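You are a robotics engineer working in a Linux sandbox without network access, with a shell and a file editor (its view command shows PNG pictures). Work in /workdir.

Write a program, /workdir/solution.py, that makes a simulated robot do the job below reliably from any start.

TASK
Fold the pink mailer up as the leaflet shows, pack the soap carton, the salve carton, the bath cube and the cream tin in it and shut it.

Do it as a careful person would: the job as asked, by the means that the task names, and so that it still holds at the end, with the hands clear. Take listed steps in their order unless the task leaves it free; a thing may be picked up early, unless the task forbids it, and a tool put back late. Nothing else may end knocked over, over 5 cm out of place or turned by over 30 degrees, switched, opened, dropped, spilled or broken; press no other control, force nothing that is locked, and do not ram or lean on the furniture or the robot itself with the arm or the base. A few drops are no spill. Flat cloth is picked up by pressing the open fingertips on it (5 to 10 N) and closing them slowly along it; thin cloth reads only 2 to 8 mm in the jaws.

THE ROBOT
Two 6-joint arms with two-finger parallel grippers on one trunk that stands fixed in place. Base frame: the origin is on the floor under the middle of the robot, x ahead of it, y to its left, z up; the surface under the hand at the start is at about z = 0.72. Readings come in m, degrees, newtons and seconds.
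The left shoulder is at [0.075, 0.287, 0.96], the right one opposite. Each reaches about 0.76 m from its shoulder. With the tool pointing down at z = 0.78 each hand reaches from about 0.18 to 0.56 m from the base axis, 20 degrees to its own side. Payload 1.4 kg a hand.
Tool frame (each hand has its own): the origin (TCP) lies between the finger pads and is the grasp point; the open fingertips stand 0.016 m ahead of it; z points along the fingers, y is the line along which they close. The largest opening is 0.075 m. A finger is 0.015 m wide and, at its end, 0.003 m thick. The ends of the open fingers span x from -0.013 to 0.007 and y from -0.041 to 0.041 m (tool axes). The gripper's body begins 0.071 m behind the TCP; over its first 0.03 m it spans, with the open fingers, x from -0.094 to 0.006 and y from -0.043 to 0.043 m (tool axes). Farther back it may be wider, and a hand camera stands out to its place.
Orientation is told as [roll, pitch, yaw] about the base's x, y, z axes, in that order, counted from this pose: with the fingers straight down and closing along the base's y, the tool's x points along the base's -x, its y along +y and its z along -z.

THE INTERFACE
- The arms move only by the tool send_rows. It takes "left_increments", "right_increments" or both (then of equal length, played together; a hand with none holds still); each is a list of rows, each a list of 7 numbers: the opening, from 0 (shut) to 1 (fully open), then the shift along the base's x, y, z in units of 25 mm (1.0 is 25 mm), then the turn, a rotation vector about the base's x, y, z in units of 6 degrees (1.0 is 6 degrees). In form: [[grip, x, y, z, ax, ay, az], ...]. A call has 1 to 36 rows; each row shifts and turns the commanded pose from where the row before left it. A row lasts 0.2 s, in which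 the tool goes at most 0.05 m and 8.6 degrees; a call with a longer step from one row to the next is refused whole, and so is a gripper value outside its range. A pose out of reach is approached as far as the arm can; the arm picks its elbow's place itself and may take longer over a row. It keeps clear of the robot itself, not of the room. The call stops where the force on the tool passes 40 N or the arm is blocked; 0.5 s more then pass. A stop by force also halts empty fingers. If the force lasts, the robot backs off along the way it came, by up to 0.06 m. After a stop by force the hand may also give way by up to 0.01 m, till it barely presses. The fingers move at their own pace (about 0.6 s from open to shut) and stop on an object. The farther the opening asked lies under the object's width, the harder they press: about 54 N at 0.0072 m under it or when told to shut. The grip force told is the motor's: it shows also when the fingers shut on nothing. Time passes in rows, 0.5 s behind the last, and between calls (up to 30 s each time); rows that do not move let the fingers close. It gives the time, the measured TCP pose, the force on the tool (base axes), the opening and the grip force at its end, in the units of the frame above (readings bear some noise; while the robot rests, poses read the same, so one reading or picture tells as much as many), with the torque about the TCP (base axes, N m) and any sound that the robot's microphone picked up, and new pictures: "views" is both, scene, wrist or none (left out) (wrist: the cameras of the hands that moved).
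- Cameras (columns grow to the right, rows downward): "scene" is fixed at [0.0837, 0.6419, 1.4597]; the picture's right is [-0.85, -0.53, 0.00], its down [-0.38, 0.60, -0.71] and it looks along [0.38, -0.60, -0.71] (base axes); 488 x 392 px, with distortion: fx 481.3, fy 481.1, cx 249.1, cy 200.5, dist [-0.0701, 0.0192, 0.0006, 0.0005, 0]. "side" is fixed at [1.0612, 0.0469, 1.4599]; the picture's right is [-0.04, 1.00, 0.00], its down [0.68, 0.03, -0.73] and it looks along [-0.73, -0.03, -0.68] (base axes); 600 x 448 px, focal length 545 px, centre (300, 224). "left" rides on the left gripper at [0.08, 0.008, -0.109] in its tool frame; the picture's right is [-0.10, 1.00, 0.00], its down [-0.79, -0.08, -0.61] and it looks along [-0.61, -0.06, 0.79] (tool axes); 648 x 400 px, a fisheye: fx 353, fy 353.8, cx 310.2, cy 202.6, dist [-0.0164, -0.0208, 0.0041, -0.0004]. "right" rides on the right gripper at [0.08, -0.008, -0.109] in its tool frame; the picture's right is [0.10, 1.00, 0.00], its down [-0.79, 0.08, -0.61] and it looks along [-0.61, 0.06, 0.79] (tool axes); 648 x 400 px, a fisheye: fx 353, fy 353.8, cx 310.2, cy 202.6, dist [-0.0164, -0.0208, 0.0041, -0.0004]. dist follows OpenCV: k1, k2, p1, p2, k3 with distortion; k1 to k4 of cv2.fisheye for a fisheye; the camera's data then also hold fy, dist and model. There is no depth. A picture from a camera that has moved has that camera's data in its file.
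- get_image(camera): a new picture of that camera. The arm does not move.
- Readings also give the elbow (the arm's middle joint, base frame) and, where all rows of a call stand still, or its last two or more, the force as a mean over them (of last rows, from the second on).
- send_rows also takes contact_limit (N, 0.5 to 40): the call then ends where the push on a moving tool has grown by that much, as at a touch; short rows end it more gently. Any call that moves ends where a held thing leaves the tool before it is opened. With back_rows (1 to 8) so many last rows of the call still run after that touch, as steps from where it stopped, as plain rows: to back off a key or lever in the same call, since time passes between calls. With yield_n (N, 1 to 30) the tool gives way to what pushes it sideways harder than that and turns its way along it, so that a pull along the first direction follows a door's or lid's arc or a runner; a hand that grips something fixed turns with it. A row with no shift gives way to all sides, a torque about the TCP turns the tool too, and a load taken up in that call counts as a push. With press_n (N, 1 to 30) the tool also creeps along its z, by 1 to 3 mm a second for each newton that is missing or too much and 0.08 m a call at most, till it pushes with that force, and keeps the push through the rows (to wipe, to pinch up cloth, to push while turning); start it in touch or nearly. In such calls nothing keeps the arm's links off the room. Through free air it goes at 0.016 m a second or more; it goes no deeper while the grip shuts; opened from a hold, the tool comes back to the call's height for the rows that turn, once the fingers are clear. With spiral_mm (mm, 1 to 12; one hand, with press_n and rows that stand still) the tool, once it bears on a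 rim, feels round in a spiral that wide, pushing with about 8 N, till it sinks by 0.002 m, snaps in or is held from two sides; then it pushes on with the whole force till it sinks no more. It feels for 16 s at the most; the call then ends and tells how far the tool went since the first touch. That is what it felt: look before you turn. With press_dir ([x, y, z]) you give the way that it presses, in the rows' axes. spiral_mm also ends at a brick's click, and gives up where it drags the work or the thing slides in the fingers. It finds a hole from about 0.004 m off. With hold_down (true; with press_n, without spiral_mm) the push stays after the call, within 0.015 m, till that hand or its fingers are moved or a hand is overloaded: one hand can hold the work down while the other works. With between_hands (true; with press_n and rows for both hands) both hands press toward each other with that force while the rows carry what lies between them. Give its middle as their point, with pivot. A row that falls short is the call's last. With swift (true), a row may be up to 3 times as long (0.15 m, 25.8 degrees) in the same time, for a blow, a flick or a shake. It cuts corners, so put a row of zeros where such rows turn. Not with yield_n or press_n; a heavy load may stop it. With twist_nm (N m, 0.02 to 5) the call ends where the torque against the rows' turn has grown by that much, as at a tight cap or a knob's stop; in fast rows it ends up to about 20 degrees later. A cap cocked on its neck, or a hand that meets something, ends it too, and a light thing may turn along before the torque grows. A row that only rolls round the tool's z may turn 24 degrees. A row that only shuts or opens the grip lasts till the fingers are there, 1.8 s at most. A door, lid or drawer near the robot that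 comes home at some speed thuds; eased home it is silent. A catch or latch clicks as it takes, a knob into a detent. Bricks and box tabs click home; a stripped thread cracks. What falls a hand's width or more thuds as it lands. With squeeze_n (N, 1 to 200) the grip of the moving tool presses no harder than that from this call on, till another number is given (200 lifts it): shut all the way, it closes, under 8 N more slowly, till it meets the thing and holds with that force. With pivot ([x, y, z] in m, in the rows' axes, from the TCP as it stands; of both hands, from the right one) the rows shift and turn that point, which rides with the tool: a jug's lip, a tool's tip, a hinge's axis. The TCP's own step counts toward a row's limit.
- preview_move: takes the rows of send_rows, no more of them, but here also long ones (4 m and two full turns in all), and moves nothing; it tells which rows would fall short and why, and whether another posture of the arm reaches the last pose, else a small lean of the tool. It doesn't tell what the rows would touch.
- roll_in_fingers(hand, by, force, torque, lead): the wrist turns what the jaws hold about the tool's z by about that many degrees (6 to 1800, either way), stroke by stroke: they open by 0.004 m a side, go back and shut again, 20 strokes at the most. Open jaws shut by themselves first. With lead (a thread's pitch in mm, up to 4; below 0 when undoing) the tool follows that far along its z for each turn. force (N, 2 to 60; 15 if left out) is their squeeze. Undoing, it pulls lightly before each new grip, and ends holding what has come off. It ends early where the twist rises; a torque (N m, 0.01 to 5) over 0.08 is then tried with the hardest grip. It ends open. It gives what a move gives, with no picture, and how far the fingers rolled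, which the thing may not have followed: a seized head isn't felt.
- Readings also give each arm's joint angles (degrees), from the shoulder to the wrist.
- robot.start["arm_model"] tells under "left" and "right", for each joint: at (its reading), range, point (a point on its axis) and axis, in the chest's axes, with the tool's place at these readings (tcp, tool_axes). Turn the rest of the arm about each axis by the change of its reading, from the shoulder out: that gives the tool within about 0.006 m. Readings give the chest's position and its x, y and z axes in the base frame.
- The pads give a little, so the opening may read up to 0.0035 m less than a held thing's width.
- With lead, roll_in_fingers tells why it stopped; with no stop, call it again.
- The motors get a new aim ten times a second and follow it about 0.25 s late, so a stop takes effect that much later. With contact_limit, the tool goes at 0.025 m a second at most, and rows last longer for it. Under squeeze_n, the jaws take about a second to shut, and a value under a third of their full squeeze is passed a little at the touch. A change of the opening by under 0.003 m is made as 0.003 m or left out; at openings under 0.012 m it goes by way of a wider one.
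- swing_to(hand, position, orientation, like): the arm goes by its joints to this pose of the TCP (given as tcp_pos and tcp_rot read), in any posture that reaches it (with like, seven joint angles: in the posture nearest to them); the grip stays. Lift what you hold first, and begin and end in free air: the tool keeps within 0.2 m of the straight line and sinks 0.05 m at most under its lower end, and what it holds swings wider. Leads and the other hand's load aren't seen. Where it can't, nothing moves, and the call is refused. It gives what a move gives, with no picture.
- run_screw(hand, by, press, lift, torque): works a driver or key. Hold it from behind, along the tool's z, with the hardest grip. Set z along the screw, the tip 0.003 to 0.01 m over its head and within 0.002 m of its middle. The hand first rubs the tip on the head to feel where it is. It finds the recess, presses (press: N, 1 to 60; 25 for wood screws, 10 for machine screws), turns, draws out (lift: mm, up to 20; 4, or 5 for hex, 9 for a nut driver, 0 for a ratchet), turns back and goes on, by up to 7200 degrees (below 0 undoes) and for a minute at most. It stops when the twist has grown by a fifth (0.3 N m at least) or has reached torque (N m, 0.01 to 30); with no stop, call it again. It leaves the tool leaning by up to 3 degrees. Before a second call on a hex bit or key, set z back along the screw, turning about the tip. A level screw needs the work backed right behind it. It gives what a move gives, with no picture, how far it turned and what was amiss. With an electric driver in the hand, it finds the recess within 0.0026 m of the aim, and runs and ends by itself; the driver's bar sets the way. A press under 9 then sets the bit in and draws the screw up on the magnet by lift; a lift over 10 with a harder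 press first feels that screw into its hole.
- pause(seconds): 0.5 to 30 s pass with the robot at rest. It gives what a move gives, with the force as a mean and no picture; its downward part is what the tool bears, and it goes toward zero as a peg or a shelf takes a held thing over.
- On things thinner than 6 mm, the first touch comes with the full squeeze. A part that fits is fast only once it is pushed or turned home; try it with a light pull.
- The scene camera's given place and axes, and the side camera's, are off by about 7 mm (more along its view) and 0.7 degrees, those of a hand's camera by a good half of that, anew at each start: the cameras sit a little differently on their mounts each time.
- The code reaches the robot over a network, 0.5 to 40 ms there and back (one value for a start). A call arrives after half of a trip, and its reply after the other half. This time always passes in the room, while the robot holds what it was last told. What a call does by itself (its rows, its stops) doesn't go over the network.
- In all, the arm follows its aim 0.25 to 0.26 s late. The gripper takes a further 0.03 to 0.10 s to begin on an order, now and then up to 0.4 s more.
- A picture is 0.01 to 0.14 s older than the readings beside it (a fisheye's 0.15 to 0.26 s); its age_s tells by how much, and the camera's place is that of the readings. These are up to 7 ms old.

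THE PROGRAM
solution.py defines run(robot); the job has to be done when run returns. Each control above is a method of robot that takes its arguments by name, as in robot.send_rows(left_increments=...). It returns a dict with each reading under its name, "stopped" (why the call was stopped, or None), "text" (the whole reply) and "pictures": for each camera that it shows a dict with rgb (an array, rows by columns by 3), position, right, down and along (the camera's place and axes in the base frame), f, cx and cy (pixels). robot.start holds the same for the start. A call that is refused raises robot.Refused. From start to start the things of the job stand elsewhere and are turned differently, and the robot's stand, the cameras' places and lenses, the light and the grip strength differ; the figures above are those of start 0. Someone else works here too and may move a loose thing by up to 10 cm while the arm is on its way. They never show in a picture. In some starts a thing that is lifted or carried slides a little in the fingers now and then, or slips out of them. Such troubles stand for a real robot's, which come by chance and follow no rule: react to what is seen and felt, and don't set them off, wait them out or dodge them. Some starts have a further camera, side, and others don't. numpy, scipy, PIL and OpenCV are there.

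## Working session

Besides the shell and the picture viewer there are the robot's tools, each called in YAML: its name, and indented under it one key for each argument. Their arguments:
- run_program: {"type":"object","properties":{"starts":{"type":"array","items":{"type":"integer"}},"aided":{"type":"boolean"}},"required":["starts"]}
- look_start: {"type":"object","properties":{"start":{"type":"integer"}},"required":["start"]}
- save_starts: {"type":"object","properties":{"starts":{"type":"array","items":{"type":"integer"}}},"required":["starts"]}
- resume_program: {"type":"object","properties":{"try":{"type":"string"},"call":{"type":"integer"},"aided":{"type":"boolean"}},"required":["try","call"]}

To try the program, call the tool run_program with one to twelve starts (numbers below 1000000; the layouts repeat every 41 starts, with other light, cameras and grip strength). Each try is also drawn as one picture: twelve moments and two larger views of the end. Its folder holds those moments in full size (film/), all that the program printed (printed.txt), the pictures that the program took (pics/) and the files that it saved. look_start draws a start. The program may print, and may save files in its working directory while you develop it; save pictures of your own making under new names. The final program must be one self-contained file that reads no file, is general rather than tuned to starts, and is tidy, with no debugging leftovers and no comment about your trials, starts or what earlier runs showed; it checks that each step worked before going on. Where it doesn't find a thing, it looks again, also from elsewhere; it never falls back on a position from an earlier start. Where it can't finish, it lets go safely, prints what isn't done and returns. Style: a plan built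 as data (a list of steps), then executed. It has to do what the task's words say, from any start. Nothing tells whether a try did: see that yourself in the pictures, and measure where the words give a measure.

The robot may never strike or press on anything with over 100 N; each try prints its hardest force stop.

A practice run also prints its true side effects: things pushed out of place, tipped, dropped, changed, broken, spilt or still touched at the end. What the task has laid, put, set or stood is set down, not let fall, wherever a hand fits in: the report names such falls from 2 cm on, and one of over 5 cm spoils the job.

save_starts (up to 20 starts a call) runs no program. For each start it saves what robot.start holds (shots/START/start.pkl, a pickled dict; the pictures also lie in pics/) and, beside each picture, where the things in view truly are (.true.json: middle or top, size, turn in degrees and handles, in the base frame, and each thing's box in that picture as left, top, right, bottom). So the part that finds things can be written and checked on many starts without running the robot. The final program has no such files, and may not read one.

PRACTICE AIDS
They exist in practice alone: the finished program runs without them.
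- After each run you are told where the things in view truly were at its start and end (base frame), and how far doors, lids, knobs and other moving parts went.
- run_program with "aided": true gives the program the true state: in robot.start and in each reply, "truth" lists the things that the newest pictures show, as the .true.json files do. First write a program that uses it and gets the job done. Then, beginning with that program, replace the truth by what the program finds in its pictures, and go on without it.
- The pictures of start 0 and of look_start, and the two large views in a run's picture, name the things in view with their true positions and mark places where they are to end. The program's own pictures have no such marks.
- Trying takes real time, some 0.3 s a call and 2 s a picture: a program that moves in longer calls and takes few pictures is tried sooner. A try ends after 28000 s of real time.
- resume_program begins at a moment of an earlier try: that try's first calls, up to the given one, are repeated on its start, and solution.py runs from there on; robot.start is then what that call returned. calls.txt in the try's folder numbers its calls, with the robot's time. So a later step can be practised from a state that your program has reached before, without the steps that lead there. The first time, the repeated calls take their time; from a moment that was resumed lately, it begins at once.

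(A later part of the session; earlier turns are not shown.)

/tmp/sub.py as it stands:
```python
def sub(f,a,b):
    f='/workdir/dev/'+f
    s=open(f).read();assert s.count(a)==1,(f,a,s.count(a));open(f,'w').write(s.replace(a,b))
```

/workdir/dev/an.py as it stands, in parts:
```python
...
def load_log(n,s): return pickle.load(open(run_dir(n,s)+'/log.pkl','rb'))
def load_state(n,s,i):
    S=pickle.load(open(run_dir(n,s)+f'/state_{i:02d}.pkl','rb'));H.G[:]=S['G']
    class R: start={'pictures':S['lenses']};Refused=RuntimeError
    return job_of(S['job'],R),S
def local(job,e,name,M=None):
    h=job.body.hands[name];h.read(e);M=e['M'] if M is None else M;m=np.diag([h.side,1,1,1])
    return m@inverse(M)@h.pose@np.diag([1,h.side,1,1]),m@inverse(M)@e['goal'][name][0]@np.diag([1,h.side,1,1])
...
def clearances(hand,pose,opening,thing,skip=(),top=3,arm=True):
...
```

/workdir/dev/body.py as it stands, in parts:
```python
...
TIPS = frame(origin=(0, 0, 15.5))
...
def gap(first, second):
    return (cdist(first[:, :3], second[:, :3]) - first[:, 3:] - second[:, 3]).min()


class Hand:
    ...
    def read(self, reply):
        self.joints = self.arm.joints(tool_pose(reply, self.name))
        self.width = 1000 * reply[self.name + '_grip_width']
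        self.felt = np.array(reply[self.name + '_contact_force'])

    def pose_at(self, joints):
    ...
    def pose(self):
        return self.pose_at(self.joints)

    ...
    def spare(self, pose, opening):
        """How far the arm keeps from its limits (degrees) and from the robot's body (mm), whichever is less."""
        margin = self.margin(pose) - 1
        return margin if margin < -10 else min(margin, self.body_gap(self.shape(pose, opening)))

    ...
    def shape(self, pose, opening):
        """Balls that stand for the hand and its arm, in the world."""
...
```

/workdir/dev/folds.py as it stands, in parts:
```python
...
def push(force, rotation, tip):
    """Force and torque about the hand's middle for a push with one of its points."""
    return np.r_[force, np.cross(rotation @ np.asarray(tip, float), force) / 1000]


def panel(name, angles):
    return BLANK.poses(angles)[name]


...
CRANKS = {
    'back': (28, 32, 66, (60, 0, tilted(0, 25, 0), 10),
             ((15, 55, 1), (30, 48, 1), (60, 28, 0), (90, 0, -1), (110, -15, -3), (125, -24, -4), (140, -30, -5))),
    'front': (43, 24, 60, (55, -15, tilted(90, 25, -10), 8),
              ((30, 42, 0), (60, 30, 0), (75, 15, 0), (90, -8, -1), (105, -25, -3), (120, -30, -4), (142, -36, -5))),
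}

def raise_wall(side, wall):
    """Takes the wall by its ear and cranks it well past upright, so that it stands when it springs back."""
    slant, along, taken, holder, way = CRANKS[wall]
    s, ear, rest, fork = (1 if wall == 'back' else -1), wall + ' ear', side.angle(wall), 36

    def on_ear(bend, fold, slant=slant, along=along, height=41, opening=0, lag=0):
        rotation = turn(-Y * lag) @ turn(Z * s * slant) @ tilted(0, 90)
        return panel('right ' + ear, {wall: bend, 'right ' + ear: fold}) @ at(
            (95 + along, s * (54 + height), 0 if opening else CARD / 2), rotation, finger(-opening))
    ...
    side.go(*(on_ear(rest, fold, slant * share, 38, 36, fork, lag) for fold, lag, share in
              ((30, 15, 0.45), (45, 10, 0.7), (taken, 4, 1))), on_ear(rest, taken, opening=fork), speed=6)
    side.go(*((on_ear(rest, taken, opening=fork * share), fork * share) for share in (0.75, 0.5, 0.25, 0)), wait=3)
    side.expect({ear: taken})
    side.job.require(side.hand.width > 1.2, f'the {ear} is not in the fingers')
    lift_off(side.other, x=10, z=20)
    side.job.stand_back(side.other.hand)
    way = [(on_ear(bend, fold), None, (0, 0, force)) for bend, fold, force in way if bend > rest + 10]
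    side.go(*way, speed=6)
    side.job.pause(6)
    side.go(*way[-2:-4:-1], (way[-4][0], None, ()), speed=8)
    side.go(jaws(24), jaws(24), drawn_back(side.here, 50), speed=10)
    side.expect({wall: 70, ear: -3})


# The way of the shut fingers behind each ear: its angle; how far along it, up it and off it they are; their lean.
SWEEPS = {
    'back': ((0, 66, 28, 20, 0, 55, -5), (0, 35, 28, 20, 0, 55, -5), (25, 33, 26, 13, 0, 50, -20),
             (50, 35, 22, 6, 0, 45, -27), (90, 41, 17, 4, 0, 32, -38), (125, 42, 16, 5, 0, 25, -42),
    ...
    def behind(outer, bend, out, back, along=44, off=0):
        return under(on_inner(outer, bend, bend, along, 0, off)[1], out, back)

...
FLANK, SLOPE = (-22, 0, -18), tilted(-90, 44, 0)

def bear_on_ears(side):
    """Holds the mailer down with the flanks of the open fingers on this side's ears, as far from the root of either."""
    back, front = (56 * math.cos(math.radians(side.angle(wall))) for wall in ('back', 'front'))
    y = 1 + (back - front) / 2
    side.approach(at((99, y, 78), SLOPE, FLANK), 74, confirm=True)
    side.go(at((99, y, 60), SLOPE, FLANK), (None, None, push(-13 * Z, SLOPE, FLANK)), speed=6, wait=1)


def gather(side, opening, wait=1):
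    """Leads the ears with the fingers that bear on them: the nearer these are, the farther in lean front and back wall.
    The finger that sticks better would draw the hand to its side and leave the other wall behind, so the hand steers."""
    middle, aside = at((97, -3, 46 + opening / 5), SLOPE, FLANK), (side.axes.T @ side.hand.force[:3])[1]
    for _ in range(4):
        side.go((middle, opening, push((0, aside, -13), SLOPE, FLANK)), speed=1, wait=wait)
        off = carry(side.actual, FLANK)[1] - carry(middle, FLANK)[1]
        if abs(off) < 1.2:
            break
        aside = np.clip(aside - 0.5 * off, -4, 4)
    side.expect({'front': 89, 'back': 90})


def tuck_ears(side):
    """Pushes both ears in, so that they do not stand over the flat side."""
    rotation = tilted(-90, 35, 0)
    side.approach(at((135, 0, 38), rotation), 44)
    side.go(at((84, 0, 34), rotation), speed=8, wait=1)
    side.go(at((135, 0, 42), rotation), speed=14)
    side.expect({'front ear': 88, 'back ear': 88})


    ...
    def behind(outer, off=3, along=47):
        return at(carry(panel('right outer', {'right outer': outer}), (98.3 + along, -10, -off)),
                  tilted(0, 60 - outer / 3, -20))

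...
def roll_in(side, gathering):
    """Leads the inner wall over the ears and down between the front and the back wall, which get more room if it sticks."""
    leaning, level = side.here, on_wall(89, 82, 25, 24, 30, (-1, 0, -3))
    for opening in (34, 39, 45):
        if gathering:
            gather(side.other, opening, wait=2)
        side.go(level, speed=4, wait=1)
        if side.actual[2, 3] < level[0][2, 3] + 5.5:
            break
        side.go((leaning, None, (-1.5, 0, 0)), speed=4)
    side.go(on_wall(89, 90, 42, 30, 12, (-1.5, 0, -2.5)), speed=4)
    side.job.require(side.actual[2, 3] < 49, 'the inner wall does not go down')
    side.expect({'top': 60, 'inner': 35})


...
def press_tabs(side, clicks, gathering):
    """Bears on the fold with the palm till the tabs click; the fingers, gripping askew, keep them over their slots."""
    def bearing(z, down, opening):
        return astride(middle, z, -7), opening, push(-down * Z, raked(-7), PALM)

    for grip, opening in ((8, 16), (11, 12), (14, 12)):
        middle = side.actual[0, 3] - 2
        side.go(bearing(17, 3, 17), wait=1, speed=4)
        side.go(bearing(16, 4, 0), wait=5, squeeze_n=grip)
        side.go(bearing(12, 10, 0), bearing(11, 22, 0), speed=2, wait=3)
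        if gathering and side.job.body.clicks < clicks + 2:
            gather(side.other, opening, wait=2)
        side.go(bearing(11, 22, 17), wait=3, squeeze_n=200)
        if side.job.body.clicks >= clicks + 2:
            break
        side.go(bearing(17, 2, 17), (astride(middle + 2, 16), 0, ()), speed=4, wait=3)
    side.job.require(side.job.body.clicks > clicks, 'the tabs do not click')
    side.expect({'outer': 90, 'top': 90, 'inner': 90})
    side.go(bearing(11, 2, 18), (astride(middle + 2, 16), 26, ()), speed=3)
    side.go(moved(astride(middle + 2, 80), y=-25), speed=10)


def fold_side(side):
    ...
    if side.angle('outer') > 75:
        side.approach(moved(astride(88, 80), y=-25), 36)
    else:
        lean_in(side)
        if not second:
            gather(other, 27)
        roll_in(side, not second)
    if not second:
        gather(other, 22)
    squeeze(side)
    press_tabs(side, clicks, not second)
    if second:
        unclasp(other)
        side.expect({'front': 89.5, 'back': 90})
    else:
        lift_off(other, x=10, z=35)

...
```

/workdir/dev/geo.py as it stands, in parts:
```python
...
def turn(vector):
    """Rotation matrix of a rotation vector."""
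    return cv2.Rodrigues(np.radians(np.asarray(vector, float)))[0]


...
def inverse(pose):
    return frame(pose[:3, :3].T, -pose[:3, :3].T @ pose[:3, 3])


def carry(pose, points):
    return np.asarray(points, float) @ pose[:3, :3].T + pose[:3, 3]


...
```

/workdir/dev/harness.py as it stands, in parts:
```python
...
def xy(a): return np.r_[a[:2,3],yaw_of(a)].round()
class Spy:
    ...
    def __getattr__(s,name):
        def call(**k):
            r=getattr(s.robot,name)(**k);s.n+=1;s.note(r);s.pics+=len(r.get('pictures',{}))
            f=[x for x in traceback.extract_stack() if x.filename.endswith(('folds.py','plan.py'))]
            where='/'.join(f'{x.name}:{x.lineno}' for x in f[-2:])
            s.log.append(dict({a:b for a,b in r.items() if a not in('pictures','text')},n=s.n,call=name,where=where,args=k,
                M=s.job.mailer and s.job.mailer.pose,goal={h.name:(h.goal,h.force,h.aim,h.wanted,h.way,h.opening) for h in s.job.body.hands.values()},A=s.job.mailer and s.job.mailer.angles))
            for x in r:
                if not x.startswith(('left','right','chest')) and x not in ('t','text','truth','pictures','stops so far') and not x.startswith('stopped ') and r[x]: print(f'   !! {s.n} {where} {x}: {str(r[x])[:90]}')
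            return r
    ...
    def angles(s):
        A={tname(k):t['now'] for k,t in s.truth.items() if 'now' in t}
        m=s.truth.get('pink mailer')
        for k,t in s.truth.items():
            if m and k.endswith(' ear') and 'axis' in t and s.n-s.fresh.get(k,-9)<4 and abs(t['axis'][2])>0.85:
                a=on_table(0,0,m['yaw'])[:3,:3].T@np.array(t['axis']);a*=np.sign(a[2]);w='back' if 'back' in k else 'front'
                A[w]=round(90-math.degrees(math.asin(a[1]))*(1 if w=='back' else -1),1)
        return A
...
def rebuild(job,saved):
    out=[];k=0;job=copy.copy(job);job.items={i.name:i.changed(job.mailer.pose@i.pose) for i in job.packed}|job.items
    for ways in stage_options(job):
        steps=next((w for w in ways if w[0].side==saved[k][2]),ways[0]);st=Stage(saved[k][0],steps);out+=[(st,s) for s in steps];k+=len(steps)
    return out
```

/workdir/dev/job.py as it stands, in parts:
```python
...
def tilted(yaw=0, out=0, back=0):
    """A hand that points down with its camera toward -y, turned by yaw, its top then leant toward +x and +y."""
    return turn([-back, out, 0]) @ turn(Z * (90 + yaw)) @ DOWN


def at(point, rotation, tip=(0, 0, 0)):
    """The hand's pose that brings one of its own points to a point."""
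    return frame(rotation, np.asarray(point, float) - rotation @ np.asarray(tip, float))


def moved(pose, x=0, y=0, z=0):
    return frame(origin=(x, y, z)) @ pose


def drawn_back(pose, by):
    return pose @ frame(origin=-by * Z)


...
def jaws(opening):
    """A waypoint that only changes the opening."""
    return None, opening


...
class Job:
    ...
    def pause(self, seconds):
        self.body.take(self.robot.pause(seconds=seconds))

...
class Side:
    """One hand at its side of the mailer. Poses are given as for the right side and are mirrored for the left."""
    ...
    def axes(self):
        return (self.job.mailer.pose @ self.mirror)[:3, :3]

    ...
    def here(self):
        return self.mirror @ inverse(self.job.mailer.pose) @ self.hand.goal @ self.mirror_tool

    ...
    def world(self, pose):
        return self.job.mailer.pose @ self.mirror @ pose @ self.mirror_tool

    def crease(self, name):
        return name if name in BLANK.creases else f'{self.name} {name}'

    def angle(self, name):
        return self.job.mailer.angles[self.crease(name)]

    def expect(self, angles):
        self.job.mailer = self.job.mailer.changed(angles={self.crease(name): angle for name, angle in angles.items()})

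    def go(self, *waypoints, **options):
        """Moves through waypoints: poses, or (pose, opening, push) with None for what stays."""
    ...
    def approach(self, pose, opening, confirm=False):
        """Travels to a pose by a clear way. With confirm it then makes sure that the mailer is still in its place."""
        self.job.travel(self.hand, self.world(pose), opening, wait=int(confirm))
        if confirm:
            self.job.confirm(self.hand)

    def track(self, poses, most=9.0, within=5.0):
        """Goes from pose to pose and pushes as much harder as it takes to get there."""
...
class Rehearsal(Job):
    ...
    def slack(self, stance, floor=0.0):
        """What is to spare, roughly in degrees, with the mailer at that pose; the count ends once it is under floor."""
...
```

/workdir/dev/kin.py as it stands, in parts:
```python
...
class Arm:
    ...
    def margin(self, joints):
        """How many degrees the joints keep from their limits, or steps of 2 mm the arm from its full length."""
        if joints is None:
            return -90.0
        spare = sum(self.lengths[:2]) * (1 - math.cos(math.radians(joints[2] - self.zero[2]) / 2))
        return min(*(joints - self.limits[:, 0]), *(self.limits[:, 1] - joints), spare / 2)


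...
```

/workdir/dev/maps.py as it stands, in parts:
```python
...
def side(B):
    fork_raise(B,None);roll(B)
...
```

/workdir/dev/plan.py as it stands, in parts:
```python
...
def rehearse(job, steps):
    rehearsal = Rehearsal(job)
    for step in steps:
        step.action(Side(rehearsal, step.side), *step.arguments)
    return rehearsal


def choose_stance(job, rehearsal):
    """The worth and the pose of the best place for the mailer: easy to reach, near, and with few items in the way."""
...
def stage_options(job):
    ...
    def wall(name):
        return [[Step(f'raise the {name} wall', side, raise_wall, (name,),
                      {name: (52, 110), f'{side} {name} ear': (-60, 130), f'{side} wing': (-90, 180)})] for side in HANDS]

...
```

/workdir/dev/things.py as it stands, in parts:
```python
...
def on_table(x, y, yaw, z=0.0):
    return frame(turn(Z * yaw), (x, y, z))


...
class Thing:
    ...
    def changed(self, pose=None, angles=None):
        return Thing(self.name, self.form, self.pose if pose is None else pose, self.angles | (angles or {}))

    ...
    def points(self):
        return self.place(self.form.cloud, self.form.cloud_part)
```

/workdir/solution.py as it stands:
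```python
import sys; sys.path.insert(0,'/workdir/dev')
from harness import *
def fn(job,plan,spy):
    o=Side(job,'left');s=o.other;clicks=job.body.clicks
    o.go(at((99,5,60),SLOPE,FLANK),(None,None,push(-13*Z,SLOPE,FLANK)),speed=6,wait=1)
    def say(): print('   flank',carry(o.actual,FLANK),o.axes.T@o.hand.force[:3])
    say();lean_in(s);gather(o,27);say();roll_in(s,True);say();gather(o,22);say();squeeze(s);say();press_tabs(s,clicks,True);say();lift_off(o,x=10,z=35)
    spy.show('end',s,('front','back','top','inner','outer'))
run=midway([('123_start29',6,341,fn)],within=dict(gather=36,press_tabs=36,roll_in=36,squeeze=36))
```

```bash
cd /workdir/runs/128_start29; ls pics | head -30; cat ../../dev/mont.py; sed -n 1,8p out.txt; cat ../125_start29/out.txt | head -40
```

```text
389_side.json
389_side.png
394_side.json
394_side.png
395_scene.json
395_scene.png
397_side.json
397_side.png
398_scene.json
398_scene.png
400_side.json
400_side.png
401_scene.json
401_scene.png
403_side.json
403_side.png
404_scene.json
404_scene.png
406_side.json
406_side.png
407_scene.json
407_scene.png
409_side.json
409_side.png
410_scene.json
410_scene.png
412_side.json
412_side.png
413_scene.json
413_scene.png
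import sys,cv2,numpy as np
def mont(files,out,cols,scale=1.0,labels=None):
    ims=[]
    for i,f in enumerate(files):
        im=cv2.imread(f) if isinstance(f,str) else f
        im=cv2.resize(im,None,fx=scale,fy=scale,interpolation=cv2.INTER_AREA if scale<1 else cv2.INTER_CUBIC)
        l=labels[i] if labels else (f.replace('/pics','')[-28:] if isinstance(f,str) else '')
        cv2.putText(im,l,(3,12),0,0.4,(0,255,255),1)
        ims.append(im)
    h=max(i.shape[0] for i in ims);w=max(i.shape[1] for i in ims)
    R=(len(ims)+cols-1)//cols
    M=np.zeros((R*h,cols*w,3),np.uint8)
    for k,i in enumerate(ims): M[k//cols*h:k//cols*h+i.shape[0],k%cols*w:k%cols*w+i.shape[1]]=i
    cv2.imwrite(out,M)
if __name__=='__main__':
    mont(sys.argv[4:],sys.argv[1],int(sys.argv[2]),float(sys.argv[3]))
midway 123_start29 341
   flank [101.9  10.5  54.8] [  0.   0. -13.]
    345 gather:203 13/13 l [72.8  1.2 49. ] w 27.2 Linner 12 RFear 87 Router 78 Rtop 62 LBear 80 Rinner 16 LFear 81 front 80 back 92 RBear 89 Rwing -3
    348 gather:203 2/2 l [72.3  0.2 48.8] w 27.4
    351 gather:203 2/2 l [71.5 -0.6 48.4] w 27.2 LBear 82
    354 gather:203 2/2 l [71.1 -0.7 48.5] w 27.2
   flank [99.4 -0.6 46.5] [ -0.  -4. -13.]
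    357 gather:203 4/4 l [71.3 -3.7 50.7] w 33.7 BOX [-2. -1.  1.] front 76 back 89
midway 123_start29 341
force 13 dy 0
    345 bear front 76.1 back 65.8? LFear 80.8 LBear 81.3 w 74.0 0 [72.6  2.2 57.8] box [-1.  0.  1.] 0
    348 g27 front 83.1 back 91.1? LFear 81.7 LBear 81.2 w 26.3 0 [72.9 -0.1 48.3] box [-1.  0.  1.] 0
    351 g34 front 79.0 back 86.6? LFear 82.4 LBear 82.0 w 33.8 0 [72.5 -0.  51.1] box [-1.  0.  1.] 0
    354 g22 front 83.7 back 86.6 LFear 81.9 LBear 81.4 w 20.9 0 [73.3  0.1 46.6] box [-1.  0.  1.] 0
force 19 dy 0
    359 bear front 85.4 back 74.9? LFear 81.4 LBear 81.2 w 73.3 0 [73.9  1.7 55.7] box [-1.  0.  1.] 0
    362 g27 front 81.4 back 74.9 LFear 81.2 LBear 80.7 w 26.6 0 [73.1  6.3 50.4] box [-0. -1.  1.] 0
    365 g34 front 80.8 back 92.3 LFear 81.2 LBear 80.7 w 33.5 0 [72.9  4.5 50.7] box [-0.  0.  1.] 0
    368 g22 front 80.8 back 92.3 LFear 81.2 LBear 80.9 w 21.4 0 [72.5  8.8 50.4] box [-0. -1.  1.] 0
force 25 dy 0
    373 bear front 81.3 back 79.2 LFear 76.8 LBear 54.0 w 72.4 2 [98.2 -2.8  2.8] box [  4. -52.  11.] 0
    376 g27 front 92.4 back 11.4 LFear 76.8 LBear 55.3 w 51.8 48 [98.8 -0.8  2.3] box [  6. -54.  13.] 12
    379 g34 front 93.5 back 12.0 LFear 76.8 LBear 55.3 w 51.8 50 [98.7 -0.4  2.8] box [  6. -54.  13.] 12
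    382 g22 front 93.5 back 12.5 LFear 76.8 LBear 55.3 w 51.8 49 [98.5 -0.1  2.6] box [  6. -54.  13.] 13
force 13 dy -4
    387 bear front 107.6 back 27.3? LFear 76.8? LBear 62.2 w 73.4 0 [ 94.6 -27.9   7.8] box [ 24. -83.  10.] 22
    390 g27 front 105.8 back 27.3? LFear 76.8? LBear 62.4 w 27.4 0 [ 94.9 -27.7   4.2] box [ 24. -81.  10.] 25
    393 g34 front 105.8 back 27.3? LFear 76.8? LBear 62.4 w 34.2 0 [ 94.7 -29.8   5. ] box [ 24. -81.  10.] 25
    396 g22 front 105.8 back 27.3? LFear 76.8? LBear 62.4 w 22.1 0 [ 93.9 -28.5   4. ] box [ 24. -81.  10.] 25
force 19 dy -3
    401 bear front 89.4 back 27.3? LFear 76.8 LBear 80.4 w 73.6 0 [ 97.7 -28.8   5.1] box [ 28. -88.   3.] 9
    404 g27 front 89.4 back 27.3? LFear 76.8? LBear 80.4 w 27.2 0 [ 97.3 -24.7   2.6] box [ 27. -84.   1.] 0
    407 g34 front 74.0 back 27.3? LFear 76.8? LBear 80.4 w 33.8 0 [ 96.9 -27.5   3.7] box [ 28. -85.   2.] 3
    410 g22 front 80.8 back 27.3? LFear 76.8 LBear 80.4 w 22.1 0 [ 96.6 -28.    2.8] box [ 27. -83.   1.] 0
force 19 dy -6
    415 bear front 86.6 back 27.3? LFear 76.8 LBear 80.4 w 73.8 0 [ 97.7 -32.2   5.1] box [ 30. -88.  -1.] 6
    418 g27 front 80.7 back 27.3? LFear 76.8 LBear 80.4 w 27.2 1 [ 97.1 -28.5   3. ] box [ 28. -82.  -4.] 0
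    421 g34 front 81.9 back 27.3? LFear 76.8 LBear 80.4 w 33.8 0 [ 96.9 -31.3   3.5] box [ 29. -83.  -3.] 1
    424 g22 front 80.7 back 27.3? LFear 76.8 LBear 80.4 w 22.9 5 [ 96.8 -29.4   2.9] box [ 29. -81.  -4.] 0
end call 425 t 748 real 118
```

```bash
cd /workdir/dev; cat > /tmp/t.py <<'E'
from an import *
rows=[]
def walls(L,i):
    A={}
    for x in L[i+1:i+3]:
        if x['call']!='get_image': break
        tr={t['name']:t for t in x.get('truth') or []};m=tr.get('pink mailer')
        for w in ('back','front'):
            if 'pink mailer %s wall'%w in tr: A[w]=tr['pink mailer %s wall'%w]['now']
            for k,t in tr.items():
                if w not in A and m and k.endswith(w+' ear') and 'axis' in t and abs(t['axis'][2])>0.7:
                    a=on_table(0,0,m['yaw'])[:3,:3].T@np.array(t['axis']);a*=np.sign(a[2]);A[w]=90-math.degrees(math.asin(a[1]))*(1 if w=='back' else -1)
    return A
for d in sorted(glob.glob('/workdir/runs/12[238]_start*')):
    n,s=map(int,re.findall(r'(\d+)_start(\d+)',d)[0])
    try: job,S=load_state(min(n,123),s,6)
    except Exception: continue
    L=load_log(n,s);o=[]
    for i,e in enumerate(L):
        if e['call']=='send_rows' and e['where'].split('/')[-1].startswith('gather') and len(o)<9:
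            p,g=local(job,e,'left');f=carry(p,FLANK);A=walls(L,i);h=job.body.left;M=e['M'];R=(M@np.diag([-1,1,1,1]))[:3,:3]
            tcp=(h.pose@inverse(TIPS))[:3,3];F=np.array(e['left_contact_force']);T=np.array(e['left_wrist_torque'])
            c=carry(h.pose,FLANK);tau=-R.T@(np.cross(tcp-c,F)/1000+T)
            o.append((A.get('front',0)-A.get('back',0),f"{n} {s} w{e['left_grip_width']*1000:.0f} y{f[1]:+.1f} z{f[2]:.1f} F{A.get('front',0):.0f} B{A.get('back',0):.0f} force {R.T@F} tau {(tau*100).round()}"))
    rows+=o[:1] if n<128 else [(99,x[1]) for x in o]
for r in sorted(rows,key=lambda r:r[0]): print(r[1])
E
python3 - < /tmp/t.py
```

```text
123 29 w27 y+1.1 z47.1 F80 B92 force [ 1.8 -1.2 15.5] tau [34.  1. -8.]
122 4 w27 y-0.2 z46.8 F79 B92 force [ 1.6 -1.4 15.5] tau [28.  1. -4.]
123 20 w27 y-0.9 z46.6 F81 B92 force [ 1.3 -1.3 16.1] tau [ 28. -11.  -5.]
122 11 w26 y-1.1 z45.5 F83 B92 force [ 1.9  0.7 13.7] tau [ 8. -8.  2.]
122 8 w26 y-0.5 z46.6 F83 B92 force [ 1.5 -1.1 15.1] tau [10.  3.  1.]
123 31 w26 y-0.1 z45.9 F83 B92 force [ 2.7  0.4 15.6] tau [  9. -12.  -2.]
122 1 w26 y+1.6 z47.8 F84 B92 force [ 2.4 -0.5 16. ] tau [31. -7. -7.]
123 19 w26 y-0.4 z45.7 F84 B92 force [ 1.2  0.2 14.4] tau [  3. -10.  -0.]
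123 23 w26 y+0.3 z46.1 F84 B91 force [ 3.  -0.9 15.2] tau [16. -8.  1.]
122 37 w26 y-0.2 z44.5 F85 B92 force [ 1.2  0.6 15.2] tau [ 9. -8. -7.]
122 6 w26 y-1.4 z45.1 F85 B92 force [ 2.9  0.6 14.8] tau [ 3. -6. -5.]
122 15 w26 y-0.0 z45.0 F86 B92 force [ 1.3  0.3 14.6] tau [  6. -10.  -2.]
122 10 w26 y-2.5 z44.1 F87 B92 force [ 1.5  0.9 15. ] tau [ 5. -1. -3.]
122 7 w26 y-2.6 z44.9 F87 B91 force [ 2.   0.9 15.1] tau [-4. -6.  0.]
123 16 w26 y-1.2 z46.1 F87 B90 force [ 2.4  1.6 15.2] tau [ 4. -3. -4.]
123 22 w26 y-2.7 z44.3 F88 B91 force [ 2.4  0.2 14.4] tau [-6. -4.  1.]
122 30 w26 y-3.8 z43.7 F91 B92 force [ 2.3  1.  12.7] tau [-4. -1. -2.]
123 27 w26 y-2.7 z44.6 F89 B90 force [ 1.7  0.2 13.9] tau [-3. -4. -0.]
122 24 w26 y-0.8 z45.6 F89 B89 force [ 2.1 -1.4 14.6] tau [14. -6. -4.]
123 17 w26 y-3.7 z42.6 F92 B87 force [ 1.3  1.8 13.1] tau [-10.  -5.  -2.]
123 25 w27 y-4.8 z44.2 F92 B83 force [ 0.9  2.2 14.2] tau [-29.  -5.   2.]
128 29 w27 y+1.2 z47.1 F80 B92 force [ 1.1 -0.5 13.9] tau [ 33. -10.  -8.]
128 29 w27 y+0.2 z46.8 F80 B92 force [ 2.2 -0.1 14.1] tau [35.  1. -4.]
128 29 w27 y-0.6 z46.4 F80 B92 force [ 0.2  1.7 14.6] tau [28. -9. -4.]
128 29 w27 y-0.6 z46.5 F80 B92 force [ 1.4  2.1 15.8] tau [32. -1. -3.]
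128 29 w34 y-3.9 z48.7 F76 B89 force [ 1.4  5.3 10.4] tau [-0. -1.  4.]
128 29 w22 y-7.0 z45.2 F82 B92 force [ 2.1  0.8 14.8] tau [19. -6. -2.]
128 29 w22 y-6.2 z44.8 F83 B92 force [ 2.3 -2.2 15.9] tau [36. -9. -8.]
128 29 w22 y-5.6 z45.4 F83 B92 force [ 1.8 -3.2 15.2] tau [33.  6. -6.]
128 29 w22 y-4.7 z45.4 F83 B92 force [ 1.6 -3.4 12.2] tau [34. -1. -7.]
```

```bash
cd /workdir/dev; grep -n "felt" *.py | grep -v "^lab\|^rig"; cat > /tmp/t.py <<'E'
exec(open('/tmp/sub.py').read())
s=open('folds.py').read()
a=s.index('def gather(');b=s.index('def tuck_ears')
s=s[:a]+'''def gather(side, opening):
    """Leads the ears with the fingers that bear on them: the nearer these are, the farther in lean front and back wall.
    The hand rolls so that both fingers bear alike, since one that is lifted off leaves its wall behind."""
    roll, begin = math.degrees(math.asin(side.here[2, 1])), side.hand.opening
    for index, width in enumerate((opening,) * 3 + tuple(np.linspace(opening, begin, 2 + int(abs(begin - opening) / 8))[:-1]))[::-1]):
        pass
    side.expect({'front': 89, 'back': 90})


'''+s[b:]
a=s.index('    roll, begin = math');b=s.index("    side.expect({'front': 89, 'back': 90})")
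s=s[:a]+'''    roll = math.degrees(math.asin(side.here[2, 1]))
    widths = np.linspace(side.hand.opening, opening, 2 + int(abs(side.hand.opening - opening) / 8))[1:]
    for index, width in enumerate((*widths, opening, opening, opening)):
        uneven = side.torque_at(FLANK)[0]
        if index >= len(widths) and abs(uneven) < 0.12:
            break
        roll = np.clip(roll + 6 * uneven, -5, 8)
        rotation = turn(X * roll) @ SLOPE
        side.go((at((97, -1, 46 + width / 5), rotation, FLANK), width, push(-13 * Z, rotation, FLANK)), speed=1, wait=1)
'''+s[b:]
s=s.replace("gather(side.other, opening, wait=2)\n        side.go(level","gather(side.other, opening)\n        side.go(level")
s=s.replace("for grip, opening in ((8, 16), (11, 12), (14, 12)):","for grip in (8, 11, 14):")
s=s.replace("            gather(side.other, opening, wait=2)\n        side.go(bearing(11, 22, 17)","            gather(side.other, 30)\n            gather(side.other, 20)\n        side.go(bearing(11, 22, 17)")
s=s.replace("gather(other, 22)","gather(other, 24)")
open('folds.py','w').write(s)
sub('body.py',"""        self.felt = np.array(reply[self.name + '_contact_force'])
""","""        self.felt = np.array([reply[self.name + '_contact_force'], reply[self.name + '_wrist_torque']])
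""")
sub('job.py','''    def crease(self, name):''','''    def torque_at(self, tip):
        """The torque that the hand feels about one of its own points."""
        force, torque = self.hand.felt
        lever = self.hand.pose[:3, :3] @ (-TIPS[:3, 3] - self.mirror_tool[:3, :3] @ tip) / 1000
        return self.hand.side * self.axes.T @ (torque + np.cross(lever, force)) * (not self.job.rehearsing)

    def crease(self, name):''')
E
python3 - < /tmp/t.py; grep -n "wait=2)" folds.py | grep gather; sed -i 's/^    def say().*/    def say(): print("   flank",carry(o.actual,FLANK),"roll",round(math.degrees(math.asin(o.here[2,1])),1),"tau",(100*o.torque_at(FLANK)).round())/; s/gather(o,22)/gather(o,24)/' ../solution.py; grep -n "wrist_torque" dry.py
```

```text
body.py:86:        self.felt = np.array(reply[self.name + '_contact_force'])
```

resume_program:
  try: "123_start29"
  call: 341
  aided: true

```text
start 29: the program ran to its end; ended at 737 s after 92 calls; force stops 0; side effects: none; picture: runs/129_start29/film.png
truly, at the start (base frame, m): pink mailer middle [0.349, -0.056, 0.721], turned -68.0 degrees; soap carton middle [0.29, 0.313, 0.73], turned -77.0 degrees; pink mailer inside top [0.353, -0.054, 0.723], turned -68.0 degrees; salve carton middle [0.293, -0.323, 0.73], turned -99.0 degrees; bath cube middle [0.397, 0.344, 0.731], turned -79.0 degrees; cream tin middle [0.41, -0.317, 0.729], turned -100.0 degrees; pink mailer left wall top middle [0.289, 0.092, 0.721], turned to 0.0 degrees (shut 90.0, open 0.0); pink mailer left inner wall middle [0.277, 0.122, 0.721], turned to 0.0 degrees (shut 90.0, open 0.0); pink mailer left outer wall middle [0.301, 0.062, 0.721], turned to -0.0 degrees (shut 90.0, open 0.0); pink mailer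 right front ear middle [0.319, -0.196, 0.721], turned to -0.0 degrees (shut 90.0, open 0.0); pink mailer right outer wall middle [0.398, -0.174, 0.721], turned to -0.0 degrees (shut 90.0, open 0.0); pink mailer right wall top middle [0.41, -0.204, 0.721], turned to 0.0 degrees (shut 90.0, open 0.0); pink mailer left back ear middle [0.38, 0.085, 0.721], turned to 0.0 degrees (shut 90.0, open 0.0); pink mailer right inner wall middle [0.422, -0.233, 0.721], turned to 0.0 degrees (shut 90.0, open 0.0); pink mailer left front ear middle [0.229, 0.023, 0.721], turned to -0.0 degrees (shut 90.0, open 0.0); pink mailer front wall middle [0.273, -0.087, 0.721], turned to 0.0 degrees (shut 90.0, open 0.0)
truly, at the end (base frame, m): pink mailer middle [0.408, -0.03, 0.722], turned -91.0 degrees; soap carton middle [0.295, 0.401, 0.73], turned -47.0 degrees; pink mailer inside top [0.412, -0.03, 0.723], turned -91.0 degrees; salve carton middle [0.293, -0.323, 0.73], turned -99.0 degrees; bath cube middle [0.397, 0.344, 0.731], turned -79.0 degrees; cream tin middle [0.411, -0.403, 0.729], turned -100.0 degrees; pink mailer right wall top middle [0.407, -0.126, 0.779], turned to 95.0 degrees (shut 90.0, open 0.0); pink mailer left lid wing middle [0.461, 0.077, 0.833], turned to 0.0 degrees (shut 90.0, open 0.0); pink mailer right outer wall middle [0.407, -0.129, 0.751], turned to 89.6 degrees (shut 90.0, open 0.0); pink mailer right inner wall middle [0.407, -0.122, 0.75], turned to 85.2 degrees (shut 90.0, open 0.0); pink mailer right front ear middle [0.375, -0.125, 0.75], turned to 89.5 degrees (shut 90.0, open 0.0); pink mailer right lid wing middle [0.458, -0.139, 0.833], turned to 0.0 degrees (shut 90.0, open 0.0); pink mailer left front ear middle [0.378, 0.069,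 0.75], turned to 80.7 degrees (shut 90.0, open 0.0); pink mailer left back ear middle [0.439, 0.068, 0.749], turned to 80.6 degrees (shut 90.0, open 0.0); pink mailer right back ear middle [0.436, -0.126, 0.749], turned to 89.5 degrees (shut 90.0, open 0.0); pink mailer lid middle [0.459, -0.031, 0.832], turned to 0.1 degrees (shut 90.0, open 0.0)
truly, parts that move: pink mailer left wall top turns from 90 (shut) to 0 (open) degrees: 0 at the start, -0.8 to 0 on the way, -0.8 at the end; pink mailer left inner wall turns from 90 (shut) to 0 (open) degrees: 0 at the start, 0 to 0 on the way, 0 at the end; pink mailer left outer wall turns from 90 (shut) to 0 (open) degrees: -0 at the start, -0 to 0.7 on the way, 0.7 at the end; pink mailer right front ear turns from 90 (shut) to 0 (open) degrees: -0 at the start, -0 to 92.7 on the way, 89.5 at the end; pink mailer right outer wall turns from 90 (shut) to 0 (open) degrees: -0 at the start, -0 to 90.4 on the way, 89.6 at the end; pink mailer right wall top turns from 90 (shut) to 0 (open) degrees: 0 at the start, 0 to 95.1 on the way, 95 at the end; pink mailer left back ear turns from 90 (shut) to 0 (open) degrees: 0 at the start, 0 to 81.3 on the way, 80.6 at the end; pink mailer right inner wall turns from 90 (shut) to 0 (open) degrees: 0 at the start, 0 to 110.7 on the way, 85.2 at the end
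midway 123_start29 341
   flank [101.9  10.5  54.8] roll -0.0 tau [28.  3.  6.]
    345 gather:209 8/8 l [74.9 10.  55.2] w 66.4 Linner 12 RFear 86 Router 78 Rtop 64 LBear 73 Rinner 17 LFear 79 front 78 back 66 RBear 84
    348 gather:209 3/3 l [76.3  9.3 54.5] w 58.0 back 71
    351 gather:209 3/3 l [76.3  9.8 52.3] w 50.6 LBear 70 front 82 back 74
    354 gather:209 3/3 l [76.7  6.9 51.1] w 42.5 back 81 RBear 87
    357 gather:209 3/3 l [76.6  6.5 49.7] w 34.0 front 84 back 86
    360 gather:209 3/3 l [76.7  5.1 47.1] w 26.6 front 85 back 91 RBear 89
    363 gather:209 2/2 l [76.6  5.1 47.1] w 26.6
    366 gather:209 2/2 l [76.6  5.1 47.1] w 26.6
    369 gather:209 2/2 l [76.6  5.1 47.1] w 26.6
   flank [105.    5.   45.8] roll 8.0 tau [21.  2. -3.]
    372 gather:209 3/3 l [75.8  7.5 49.4] w 33.7 front 83 back 85
    375 gather:209 2/2 l [75.8  7.4 49.4] w 33.7
    378 gather:209 2/2 l [75.8  7.4 49.4] w 33.7
    381 gather:209 2/2 l [75.7  7.4 49.4] w 33.7
    384 roll_in:269 7/7 r [86.7 24.9 44.6] w 36.4 RFear 90 Router 88 Rtop 88 Rinner 27
    387 roll_in:273 6/6 r [84.5 25.4 38.6] w 31.9 Router 89 Rtop 90 Rinner 45
   flank [104.1   7.4  47.8] roll 8.0 tau [29.  3. -8.]
    390 gather:209 2/2 l [76.   6.  47.7] w 27.7 Rtop 91 back 89
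    393 gather:209 2/2 l [74.4  4.9 46.9] w 23.8 LBear 75 LFear 81 back 91
    396 gather:209 2/2 l [74.3  4.8 46.9] w 23.8
    399 gather:209 2/2 l [74.3  4.8 46.9] w 23.8
    402 gather:209 2/2 l [74.2  4.8 46.9] w 23.8 front 84
   flank [102.6   5.   45.6] roll 8.0 tau [ 37.   0. -10.]
    405 squeeze:280 8/8 r [81.9 27.5 17.2] w 33.8 BOX [-2.  0. -0.] RFear 93 Router 90 Rtop 93 LBear 78 Rinner 60
    408 squeeze:281 12/12 r [93.8 28.5 18.8] w 9.2 N 50 RFear 90 Rtop 69 LBear 81 Rinner 111 LFear 84
   flank [101.5   4.4  45.5] roll 8.0 tau [12. -4.  2.]
    411 press_tabs:295 5/5 r [96.  19.6 10.1] w 17.5 Rtop 80 Rinner 100 front 85
   !! 414 press_tabs:296 heard: click, click
    414 press_tabs:296 6/6 r [95.7 19.6  9.8] w 13.1 N 9 Rtop 81
    417 press_tabs:297 9/9 r [96.6 17.3  5.3] w 13.3 N 10 Rtop 94 Rinner 86
    420 press_tabs:301 4/4 r [95.9 18.1  5.6] w 17.6 Rtop 95
    423 press_tabs:307 9/9 r [96.2 24.3 15. ] w 26.6 LFear 81 front 88
    426 press_tabs:308 7/7 r [93.5  1.6 81.1] w 26.6
   flank [101.    4.1  45.1] roll 8.0 tau [ 25.   2. -10.]
    433 end front 87.7 back 91.1? Rtop 95.0 Rinner 85.2 Router 89.6 w 26.6 0 [93.5  1.4 81.1] box [-2. -2.  1.] 0
end call 433 t 737 real 169
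```

```bash
cd /workdir/dev; cat > /tmp/t.py <<'E'
from an import *
job,S=load_state(123,29,6);L=load_log(129,29)
for e in L:
    if e['call']=='send_rows' and e['n']<372:
        p,g=local(job,e,'left');f=carry(p,FLANK);h=job.body.left;M=e['M'];R=(M@np.diag([-1,1,1,1]))[:3,:3]
        tcp=(h.pose@inverse(TIPS))[:3,3];F=np.array(e['left_contact_force']);T=np.array(e['left_wrist_torque'])
        c=carry(h.pose,FLANK);tau=-R.T@(np.cross(tcp-c,F)/1000+T)
        print(e['n'],e['where'][-12:],f"w{e['left_grip_width']*1000:.0f} N{e['left_grasp_force']:.1f}",f,'goal',carry(g,FLANK),'roll',np.degrees([p[2,1],g[2,1]]),'F',R.T@F,'tau',(100*tau).round())
print(job.mailer.angles['back'],job.mailer.angles['front'],L[0]['A']['back'],L[0]['A']['front'])
import cv2
from mont import mont
E
python3 - < /tmp/t.py; ls /workdir/runs/129_start29/pics | head -8; ls /workdir/runs/129_start29/film
```

```text
342  w74 N0.0 [101.9  10.5  54.8] goal [99.  5. 60.] roll [ 2.6 -0. ] F [ 0.9 -0.3 11.5] tau [28.  3.  6.]
343 lean_in:259 w74 N0.1 [101.7  11.3  54.6] goal [99.  5. 60.] roll [ 2.8 -0. ] F [-0.1  0.2 12.4] tau [36.  4.  1.]
344 lean_in:260 w74 N0.1 [101.7  11.5  54.6] goal [99.  5. 60.] roll [ 2.9 -0. ] F [-0.  -1.2 11.6] tau [37. -0.  0.]
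345 gather:209 w66 N0.0 [103.2   9.4  53.9] goal [97.  -1.  59.2] roll [4.  2.2] F [0.1 4.  8.7] tau [-13.  -1.   7.]
348 gather:209 w58 N0.0 [104.7   9.1  53. ] goal [97.  -1.  57.7] roll [4.1 1.4] F [ 2.4 -3.5 13.6] tau [ 58.  -5. -15.]
351 gather:209 w51 N0.0 [104.7   9.5  51.2] goal [97.  -1.  56.1] roll [7.7 4.9] F [0.9 4.2 9.6] tau [ 7.  4. 10.]
354 gather:209 w42 N0.1 [105.1   6.8  49.9] goal [97.  -1.  54.5] roll [7.4 5.3] F [ 3.1 -1.9 15.6] tau [33. -6. -6.]
357 gather:209 w34 N0.1 [105.    6.4  48.3] goal [97. -1. 53.] roll [9.  7.3] F [ 2.6  1.4 10.5] tau [17.  5. -0.]
360 gather:209 w27 N0.1 [105.1   5.   45.8] goal [97.  -1.  51.4] roll [9.6 8. ] F [ 4.3 -0.5 15.1] tau [19. -4. -3.]
363 gather:209 w27 N0.1 [105.    5.   45.8] goal [97.  -1.  51.4] roll [9.6 8. ] F [ 3.3 -1.1 15.9] tau [19. -3. -3.]
366 gather:209 w27 N0.0 [105.    5.   45.8] goal [97.  -1.  51.4] roll [9.6 8. ] F [ 2.2 -0.5 14.9] tau [21. -5. -4.]
369 gather:209 w27 N0.1 [105.    5.   45.8] goal [97.  -1.  51.4] roll [9.6 8. ] F [ 3.4 -1.1 15.7] tau [21.  2. -3.]
68.01769694024759 74.72036659766042 68.53799804550512 74.89797173064319
389_side.json
389_side.png
394_side.json
394_side.png
395_scene.json
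395_scene.png
397_side.json
397_side.png
00_683s.png
01_698s.png
02_700s.png
03_703s.png
04_706s.png
05_710s.png
06_713s.png
07_716s.png
08_722s.png
09_729s.png
10_733s.png
11_737s.png
```

```bash
cd /workdir/dev; cat > /tmp/t.py <<'E'
from an import *
import folds as F
job,S=load_state(123,29,1);plan=rebuild(job,S['plan']);st,step=plan[1]
base=F.CRANKS['front']
for slant,tail in ((43,((142,-36,-5),)),(43,((140,-35,-5),(152,-40,-6))),(43,((140,-35,-5),(155,-43,-6))),(36,((140,-35,-5),(155,-40,-6))),(36,((140,-35,-5),(155,-46,-6))),(30,((140,-35,-5),(155,-40,-6))),(30,((140,-35,-5),(155,-33,-6))),(50,((140,-35,-5),(155,-43,-6)))):
    F.CRANKS['front']=(slant,*base[1:4],base[4][:-1]+tail)
    r=rehearse(job,[step]);w,p=choose_stance(job,r)
    m=sorted((round(h.margin(p@l),1),i,h.name[0],l[:3,3].round().tolist()) for i,(h,l,o) in enumerate(r.poses))[:3]
    print(slant,tail,round(w,1),xy(p),round(r.slack(p),1),m)
h=job.body.right;print(h.arm.__dict__.keys())
E
python3 - < /tmp/t.py; sed -n 1,67p kin.py | grep -n "def margin" -A8
```

```text
43 ((142, -36, -5),) 9.4 [ 386. -101.  -66.] 11.4 [(np.float64(11.4), 0, 'r', [114.0, -30.0, 38.0]), (np.float64(18.9), 40, 'r', [155.0, -62.0, 76.0]), (np.float64(19.8), 1, 'r', [93.0, -95.0, 30.0])]
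43 ((140, -35, -5), (152, -40, -6)) 2.6 [332. -59. -55.] 4.6 [(np.float64(4.6), 0, 'r', [113.0, -25.0, 34.0]), (np.float64(14.0), 37, 'r', [115.0, -31.0, 38.0]), (np.float64(14.0), 38, 'r', [115.0, -31.0, 38.0])]
43 ((140, -35, -5), (155, -43, -6)) 1.1 [336. -97. -56.] 3.3 [(np.float64(3.3), 0, 'r', [113.0, -24.0, 34.0]), (np.float64(12.5), 37, 'r', [115.0, -31.0, 38.0]), (np.float64(12.5), 38, 'r', [115.0, -31.0, 38.0])]
36 ((140, -35, -5), (155, -40, -6)) 3.4 [ 372. -125.  -65.] 5.6 [(np.float64(5.6), 0, 'r', [113.0, -23.0, 33.0]), (np.float64(9.9), 33, 'r', [118.0, -59.0, 43.0]), (np.float64(16.7), 37, 'r', [115.0, -31.0, 38.0])]
36 ((140, -35, -5), (155, -46, -6)) 2.7 [ 334. -137.  -57.] 6.0 [(np.float64(6.0), 0, 'r', [112.0, -24.0, 34.0]), (np.float64(6.0), 1, 'r', [118.0, -59.0, 43.0]), (np.float64(11.9), 6, 'r', [149.0, -86.0, 28.0])]
30 ((140, -35, -5), (155, -40, -6)) 3.0 [ 342. -105.  -62.] 5.9 [(np.float64(5.9), 0, 'r', [118.0, -59.0, 43.0]), (np.float64(6.0), 1, 'r', [113.0, -23.0, 33.0]), (np.float64(12.5), 3, 'r', [116.0, -64.0, 43.0])]
30 ((140, -35, -5), (155, -33, -6)) 6.5 [354. -81. -64.] 9.2 [(np.float64(9.2), 0, 'r', [118.0, -59.0, 43.0]), (np.float64(9.2), 2, 'r', [115.0, -22.0, 31.0]), (np.float64(14.9), 37, 'r', [115.0, -31.0, 38.0])]
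50 ((140, -35, -5), (155, -43, -6)) -5.1 [358. -70. -62.] -3.2 [(np.float64(-3.2), 0, 'r', [113.0, -24.0, 34.0]), (np.float64(10.2), 1, 'r', [93.0, -95.0, 30.0]), (np.float64(10.2), 3, 'r', [99.0, -90.0, 41.0])]
dict_keys(['moving', 'limits', 'axes', 'points', 'home', 'tool', 'centre', 'lengths', 'offset', 'zero'])
57:    def margin(self, joints):
58-        """How many degrees the joints keep from their limits, or steps of 2 mm the arm from its full length."""
59-        if joints is None:
60-            return -90.0
61-        spare = sum(self.lengths[:2]) * (1 - math.cos(math.radians(joints[2] - self.zero[2]) / 2))
62-        return min(*(joints - self.limits[:, 0]), *(self.limits[:, 1] - joints), spare / 2)
63-
64-
65-def tool_pose(reading, hand):
```

```bash
cd /workdir/dev; cat > /tmp/t.py <<'E'
exec(open('/tmp/sub.py').read())
s=open('folds.py').read()
a=s.index('def bear_on_ears(');b=s.index('def tuck_ears')
s=s[:a]+'''def bear_on_ears(side):
    """Holds the mailer down with the flanks of the open fingers on this side's ears; the back ear is taken higher up."""
    back, front = (carry(panel('right back ear', {'back': side.angle(wall), 'right back ear': 90}), (95 + along, 124 - 0.56 * along, 0))[1]
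                   for wall, along in (('back', 28), ('front', 32)))
    y, opening = (back - front) / 2, min(74, back + front - 12)
    side.approach(at((99, y, 78), SLOPE, FLANK), opening, confirm=True)
    side.go(at((99, y, 60), SLOPE, FLANK), (None, None, push(-13 * Z, SLOPE, FLANK)), speed=6, wait=1)


def gather(side, opening, wait=1):
    """Leads the ears with the fingers that bear on them: the nearer these are, the farther in lean front and back wall."""
    side.go((at((97, 0, 46 + opening / 5), SLOPE, FLANK), opening), speed=1, wait=wait)
    side.expect({'front': 89, 'back': 90})


'''+s[b:]
s=s.replace("gather(side.other, opening)\n        side.go(level","gather(side.other, opening, wait=2)\n        side.go(level")
s=s.replace("            gather(side.other, 30)\n            gather(side.other, 20)\n","            gather(side.other, 18, wait=2)\n")
s=s.replace("gather(other, 24)","gather(other, 22)")
open('folds.py','w').write(s)
sub('body.py',"""        self.felt = np.array([reply[self.name + '_contact_force'], reply[self.name + '_wrist_torque']])
""","")
s=open('job.py').read();a=s.index('    def torque_at');b=s.index('    def crease(self');open('job.py','w').write(s[:a]+s[b:])
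sub('folds.py','''    side.go(*way, speed=6)
    side.job.pause(6)
    side.go(*way[-2:-4:-1], (way[-4][0], None, ()), speed=8)
    side.go(jaws(24), jaws(24), drawn_back(side.here, 50), speed=10)
    side.expect({wall: 70, ear: -3})
''','''    side.go(*way, speed=6)
    if wall == 'front':
        side.expect({wall: 139, ear: -35})
        flatten_front(side.other)
    else:
        side.job.pause(6)
        side.go(*way[-2:-4:-1], (way[-4][0], None, ()), speed=8)
        let_ear_go(side)
    side.expect({wall: 86 if wall == 'front' else 70, ear: -3})
''')
sub('folds.py','''def raise_wall(side, wall):''','''def let_ear_go(side):
    side.go((None, 24, ()), jaws(24), drawn_back(side.here, 50), speed=10)


def flatten_front(side):
    """Takes the front wall over from the hand that has cranked it, and presses it farther than that can."""
    def on_front(bend, off=0):
        return at(carry(panel('front', {'front': bend}), (50, -101, -off)), tilted(90, 25, -15))

    side.approach(on_front(139, 22), 0)
    side.go(on_front(139, 3), (on_front(140), 0, (0, 2.5, -7)), speed=6)
    let_ear_go(side.other)
    side.track([on_front(150), on_front(163)], most=14, within=2)
    side.job.pause(6)
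    side.go((on_front(140), 0, (0, 1, -3)), (on_front(110, 4), 0, ()), on_front(88, 10), moved(on_front(88, 10), z=30))


def raise_wall(side, wall):''')
E
python3 - < /tmp/t.py; sed -i "s/{name: (52, 110), f/{name: (52, 112), f/" plan.py; cat > /tmp/t.py <<'E'
from an import *
import folds as F
for s in (29,20):
    job,S=load_state(123,s,1);plan=rebuild(job,S['plan']);st,step=plan[1]
    r=rehearse(job,[step]);w,p=choose_stance(job,r)
    m=sorted((round(float(h.margin(p@l)),1),h.name[0],l[:3,3].round().tolist()) for i,(h,l,o) in enumerate(r.poses))[:4]
    print(round(w,1),xy(p),round(r.slack(p),1),m,S['n'])
    job.mailer=job.mailer.changed(p,{'front':139});side=Side(job,step.side);o=side.other
    rotation = turn(Z * -43) @ tilted(0, 90)
    cr=side.world(panel('right front ear', {'front': 142, 'right front ear': -36}) @ at((95 + 24, -(54 + 41), CARD / 2), rotation))
    for b,off in ((139,22),(139,0),(163,0),(110,4),(88,10)):
        q=o.world(at(carry(panel('front', {'front': b}), (50, -101, -off)), tilted(90, 25, -15)))
        print(b,round(o.hand.spare(q,0)),'arms',round(gap(o.hand.shape(q,0),side.hand.shape(cr,2))),clearances(o.hand,q,0,job.mailer.changed(angles={'front':min(b,158)}),top=3))
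for B,Fr in ((68,76),(68,86),(62,88)):
    back, front = (carry(panel('right back ear', {'back': w, 'right back ear': 90}), (95 + along, 124 - 0.56 * along, 0))[1] for w, along in ((B, 28), (Fr, 32)))
    print(B,Fr,(back-front)/2,back+front-12)
E
python3 - < /tmp/t.py
```

```text
3.6 [366. -31. -63.] 4.3 [(4.3, 'r', [144.0, -17.0, 76.0]), (4.7, 'r', [114.0, -30.0, 38.0]), (16.1, 'r', [93.0, -95.0, 30.0]), (16.5, 'r', [96.0, -95.0, 28.0])] 154
139 46 arms 131 front:19[6, 2, 0, 0] LFear:43[6, 4, -7, 0] bottom:44[6, -2, 0, 0]
139 53 arms 127 front:-0[0, 2, 0, 0] bottom:27[6, -2, 0, 0] table:30[6, -2, 0, 0]
163 53 arms 123 front:0[-6, 0, 0, 0] bottom:11[6, -2, 0, 0] table:13[6, -2, 0, 0]
110 38 arms 131 front:2[6, 2, 0, 0] LFear:30[8, 8, -25, 0] bottom:42[6, -2, 0, 0]
88 16 arms 136 front:8[0, 2, 0, 0] LFear:30[8, 8, -25, 0] bottom:45[6, 2, 0, 0]
4.2 [ 372.   51. -115.] 5.5 [(5.5, 'l', [-144.0, -17.0, 76.0]), (5.6, 'l', [-114.0, -30.0, 38.0]), (16.7, 'l', [-93.0, -95.0, 30.0]), (17.2, 'l', [-99.0, -90.0, 41.0])] 127
139 54 arms 131 front:19[6, -2, 0, 0] RFear:43[6, -4, -7, 0] bottom:44[6, 2, 0, 0]
139 54 arms 127 front:1[6, -2, 0, 0] bottom:28[6, 2, 0, 0] table:30[6, 2, 0, 0]
163 54 arms 123 front:2[-6, 0, 0, 0] bottom:11[6, 2, 0, 0] table:13[6, 2, 0, 0]
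110 48 arms 131 front:1[6, -2, 0, 0] RFear:30[8, -8, -25, 0] bottom:42[6, 2, 0, 0]
88 27 arms 136 front:8[0, -2, 0, 0] RFear:30[8, -8, -25, 0] bottom:45[6, -2, 0, 0]
68 76 6.418826572241734 71.93731130848109
68 86 11.338307341101299 62.098349770761956
62 88 15.471051683412224 66.61622201413485
```

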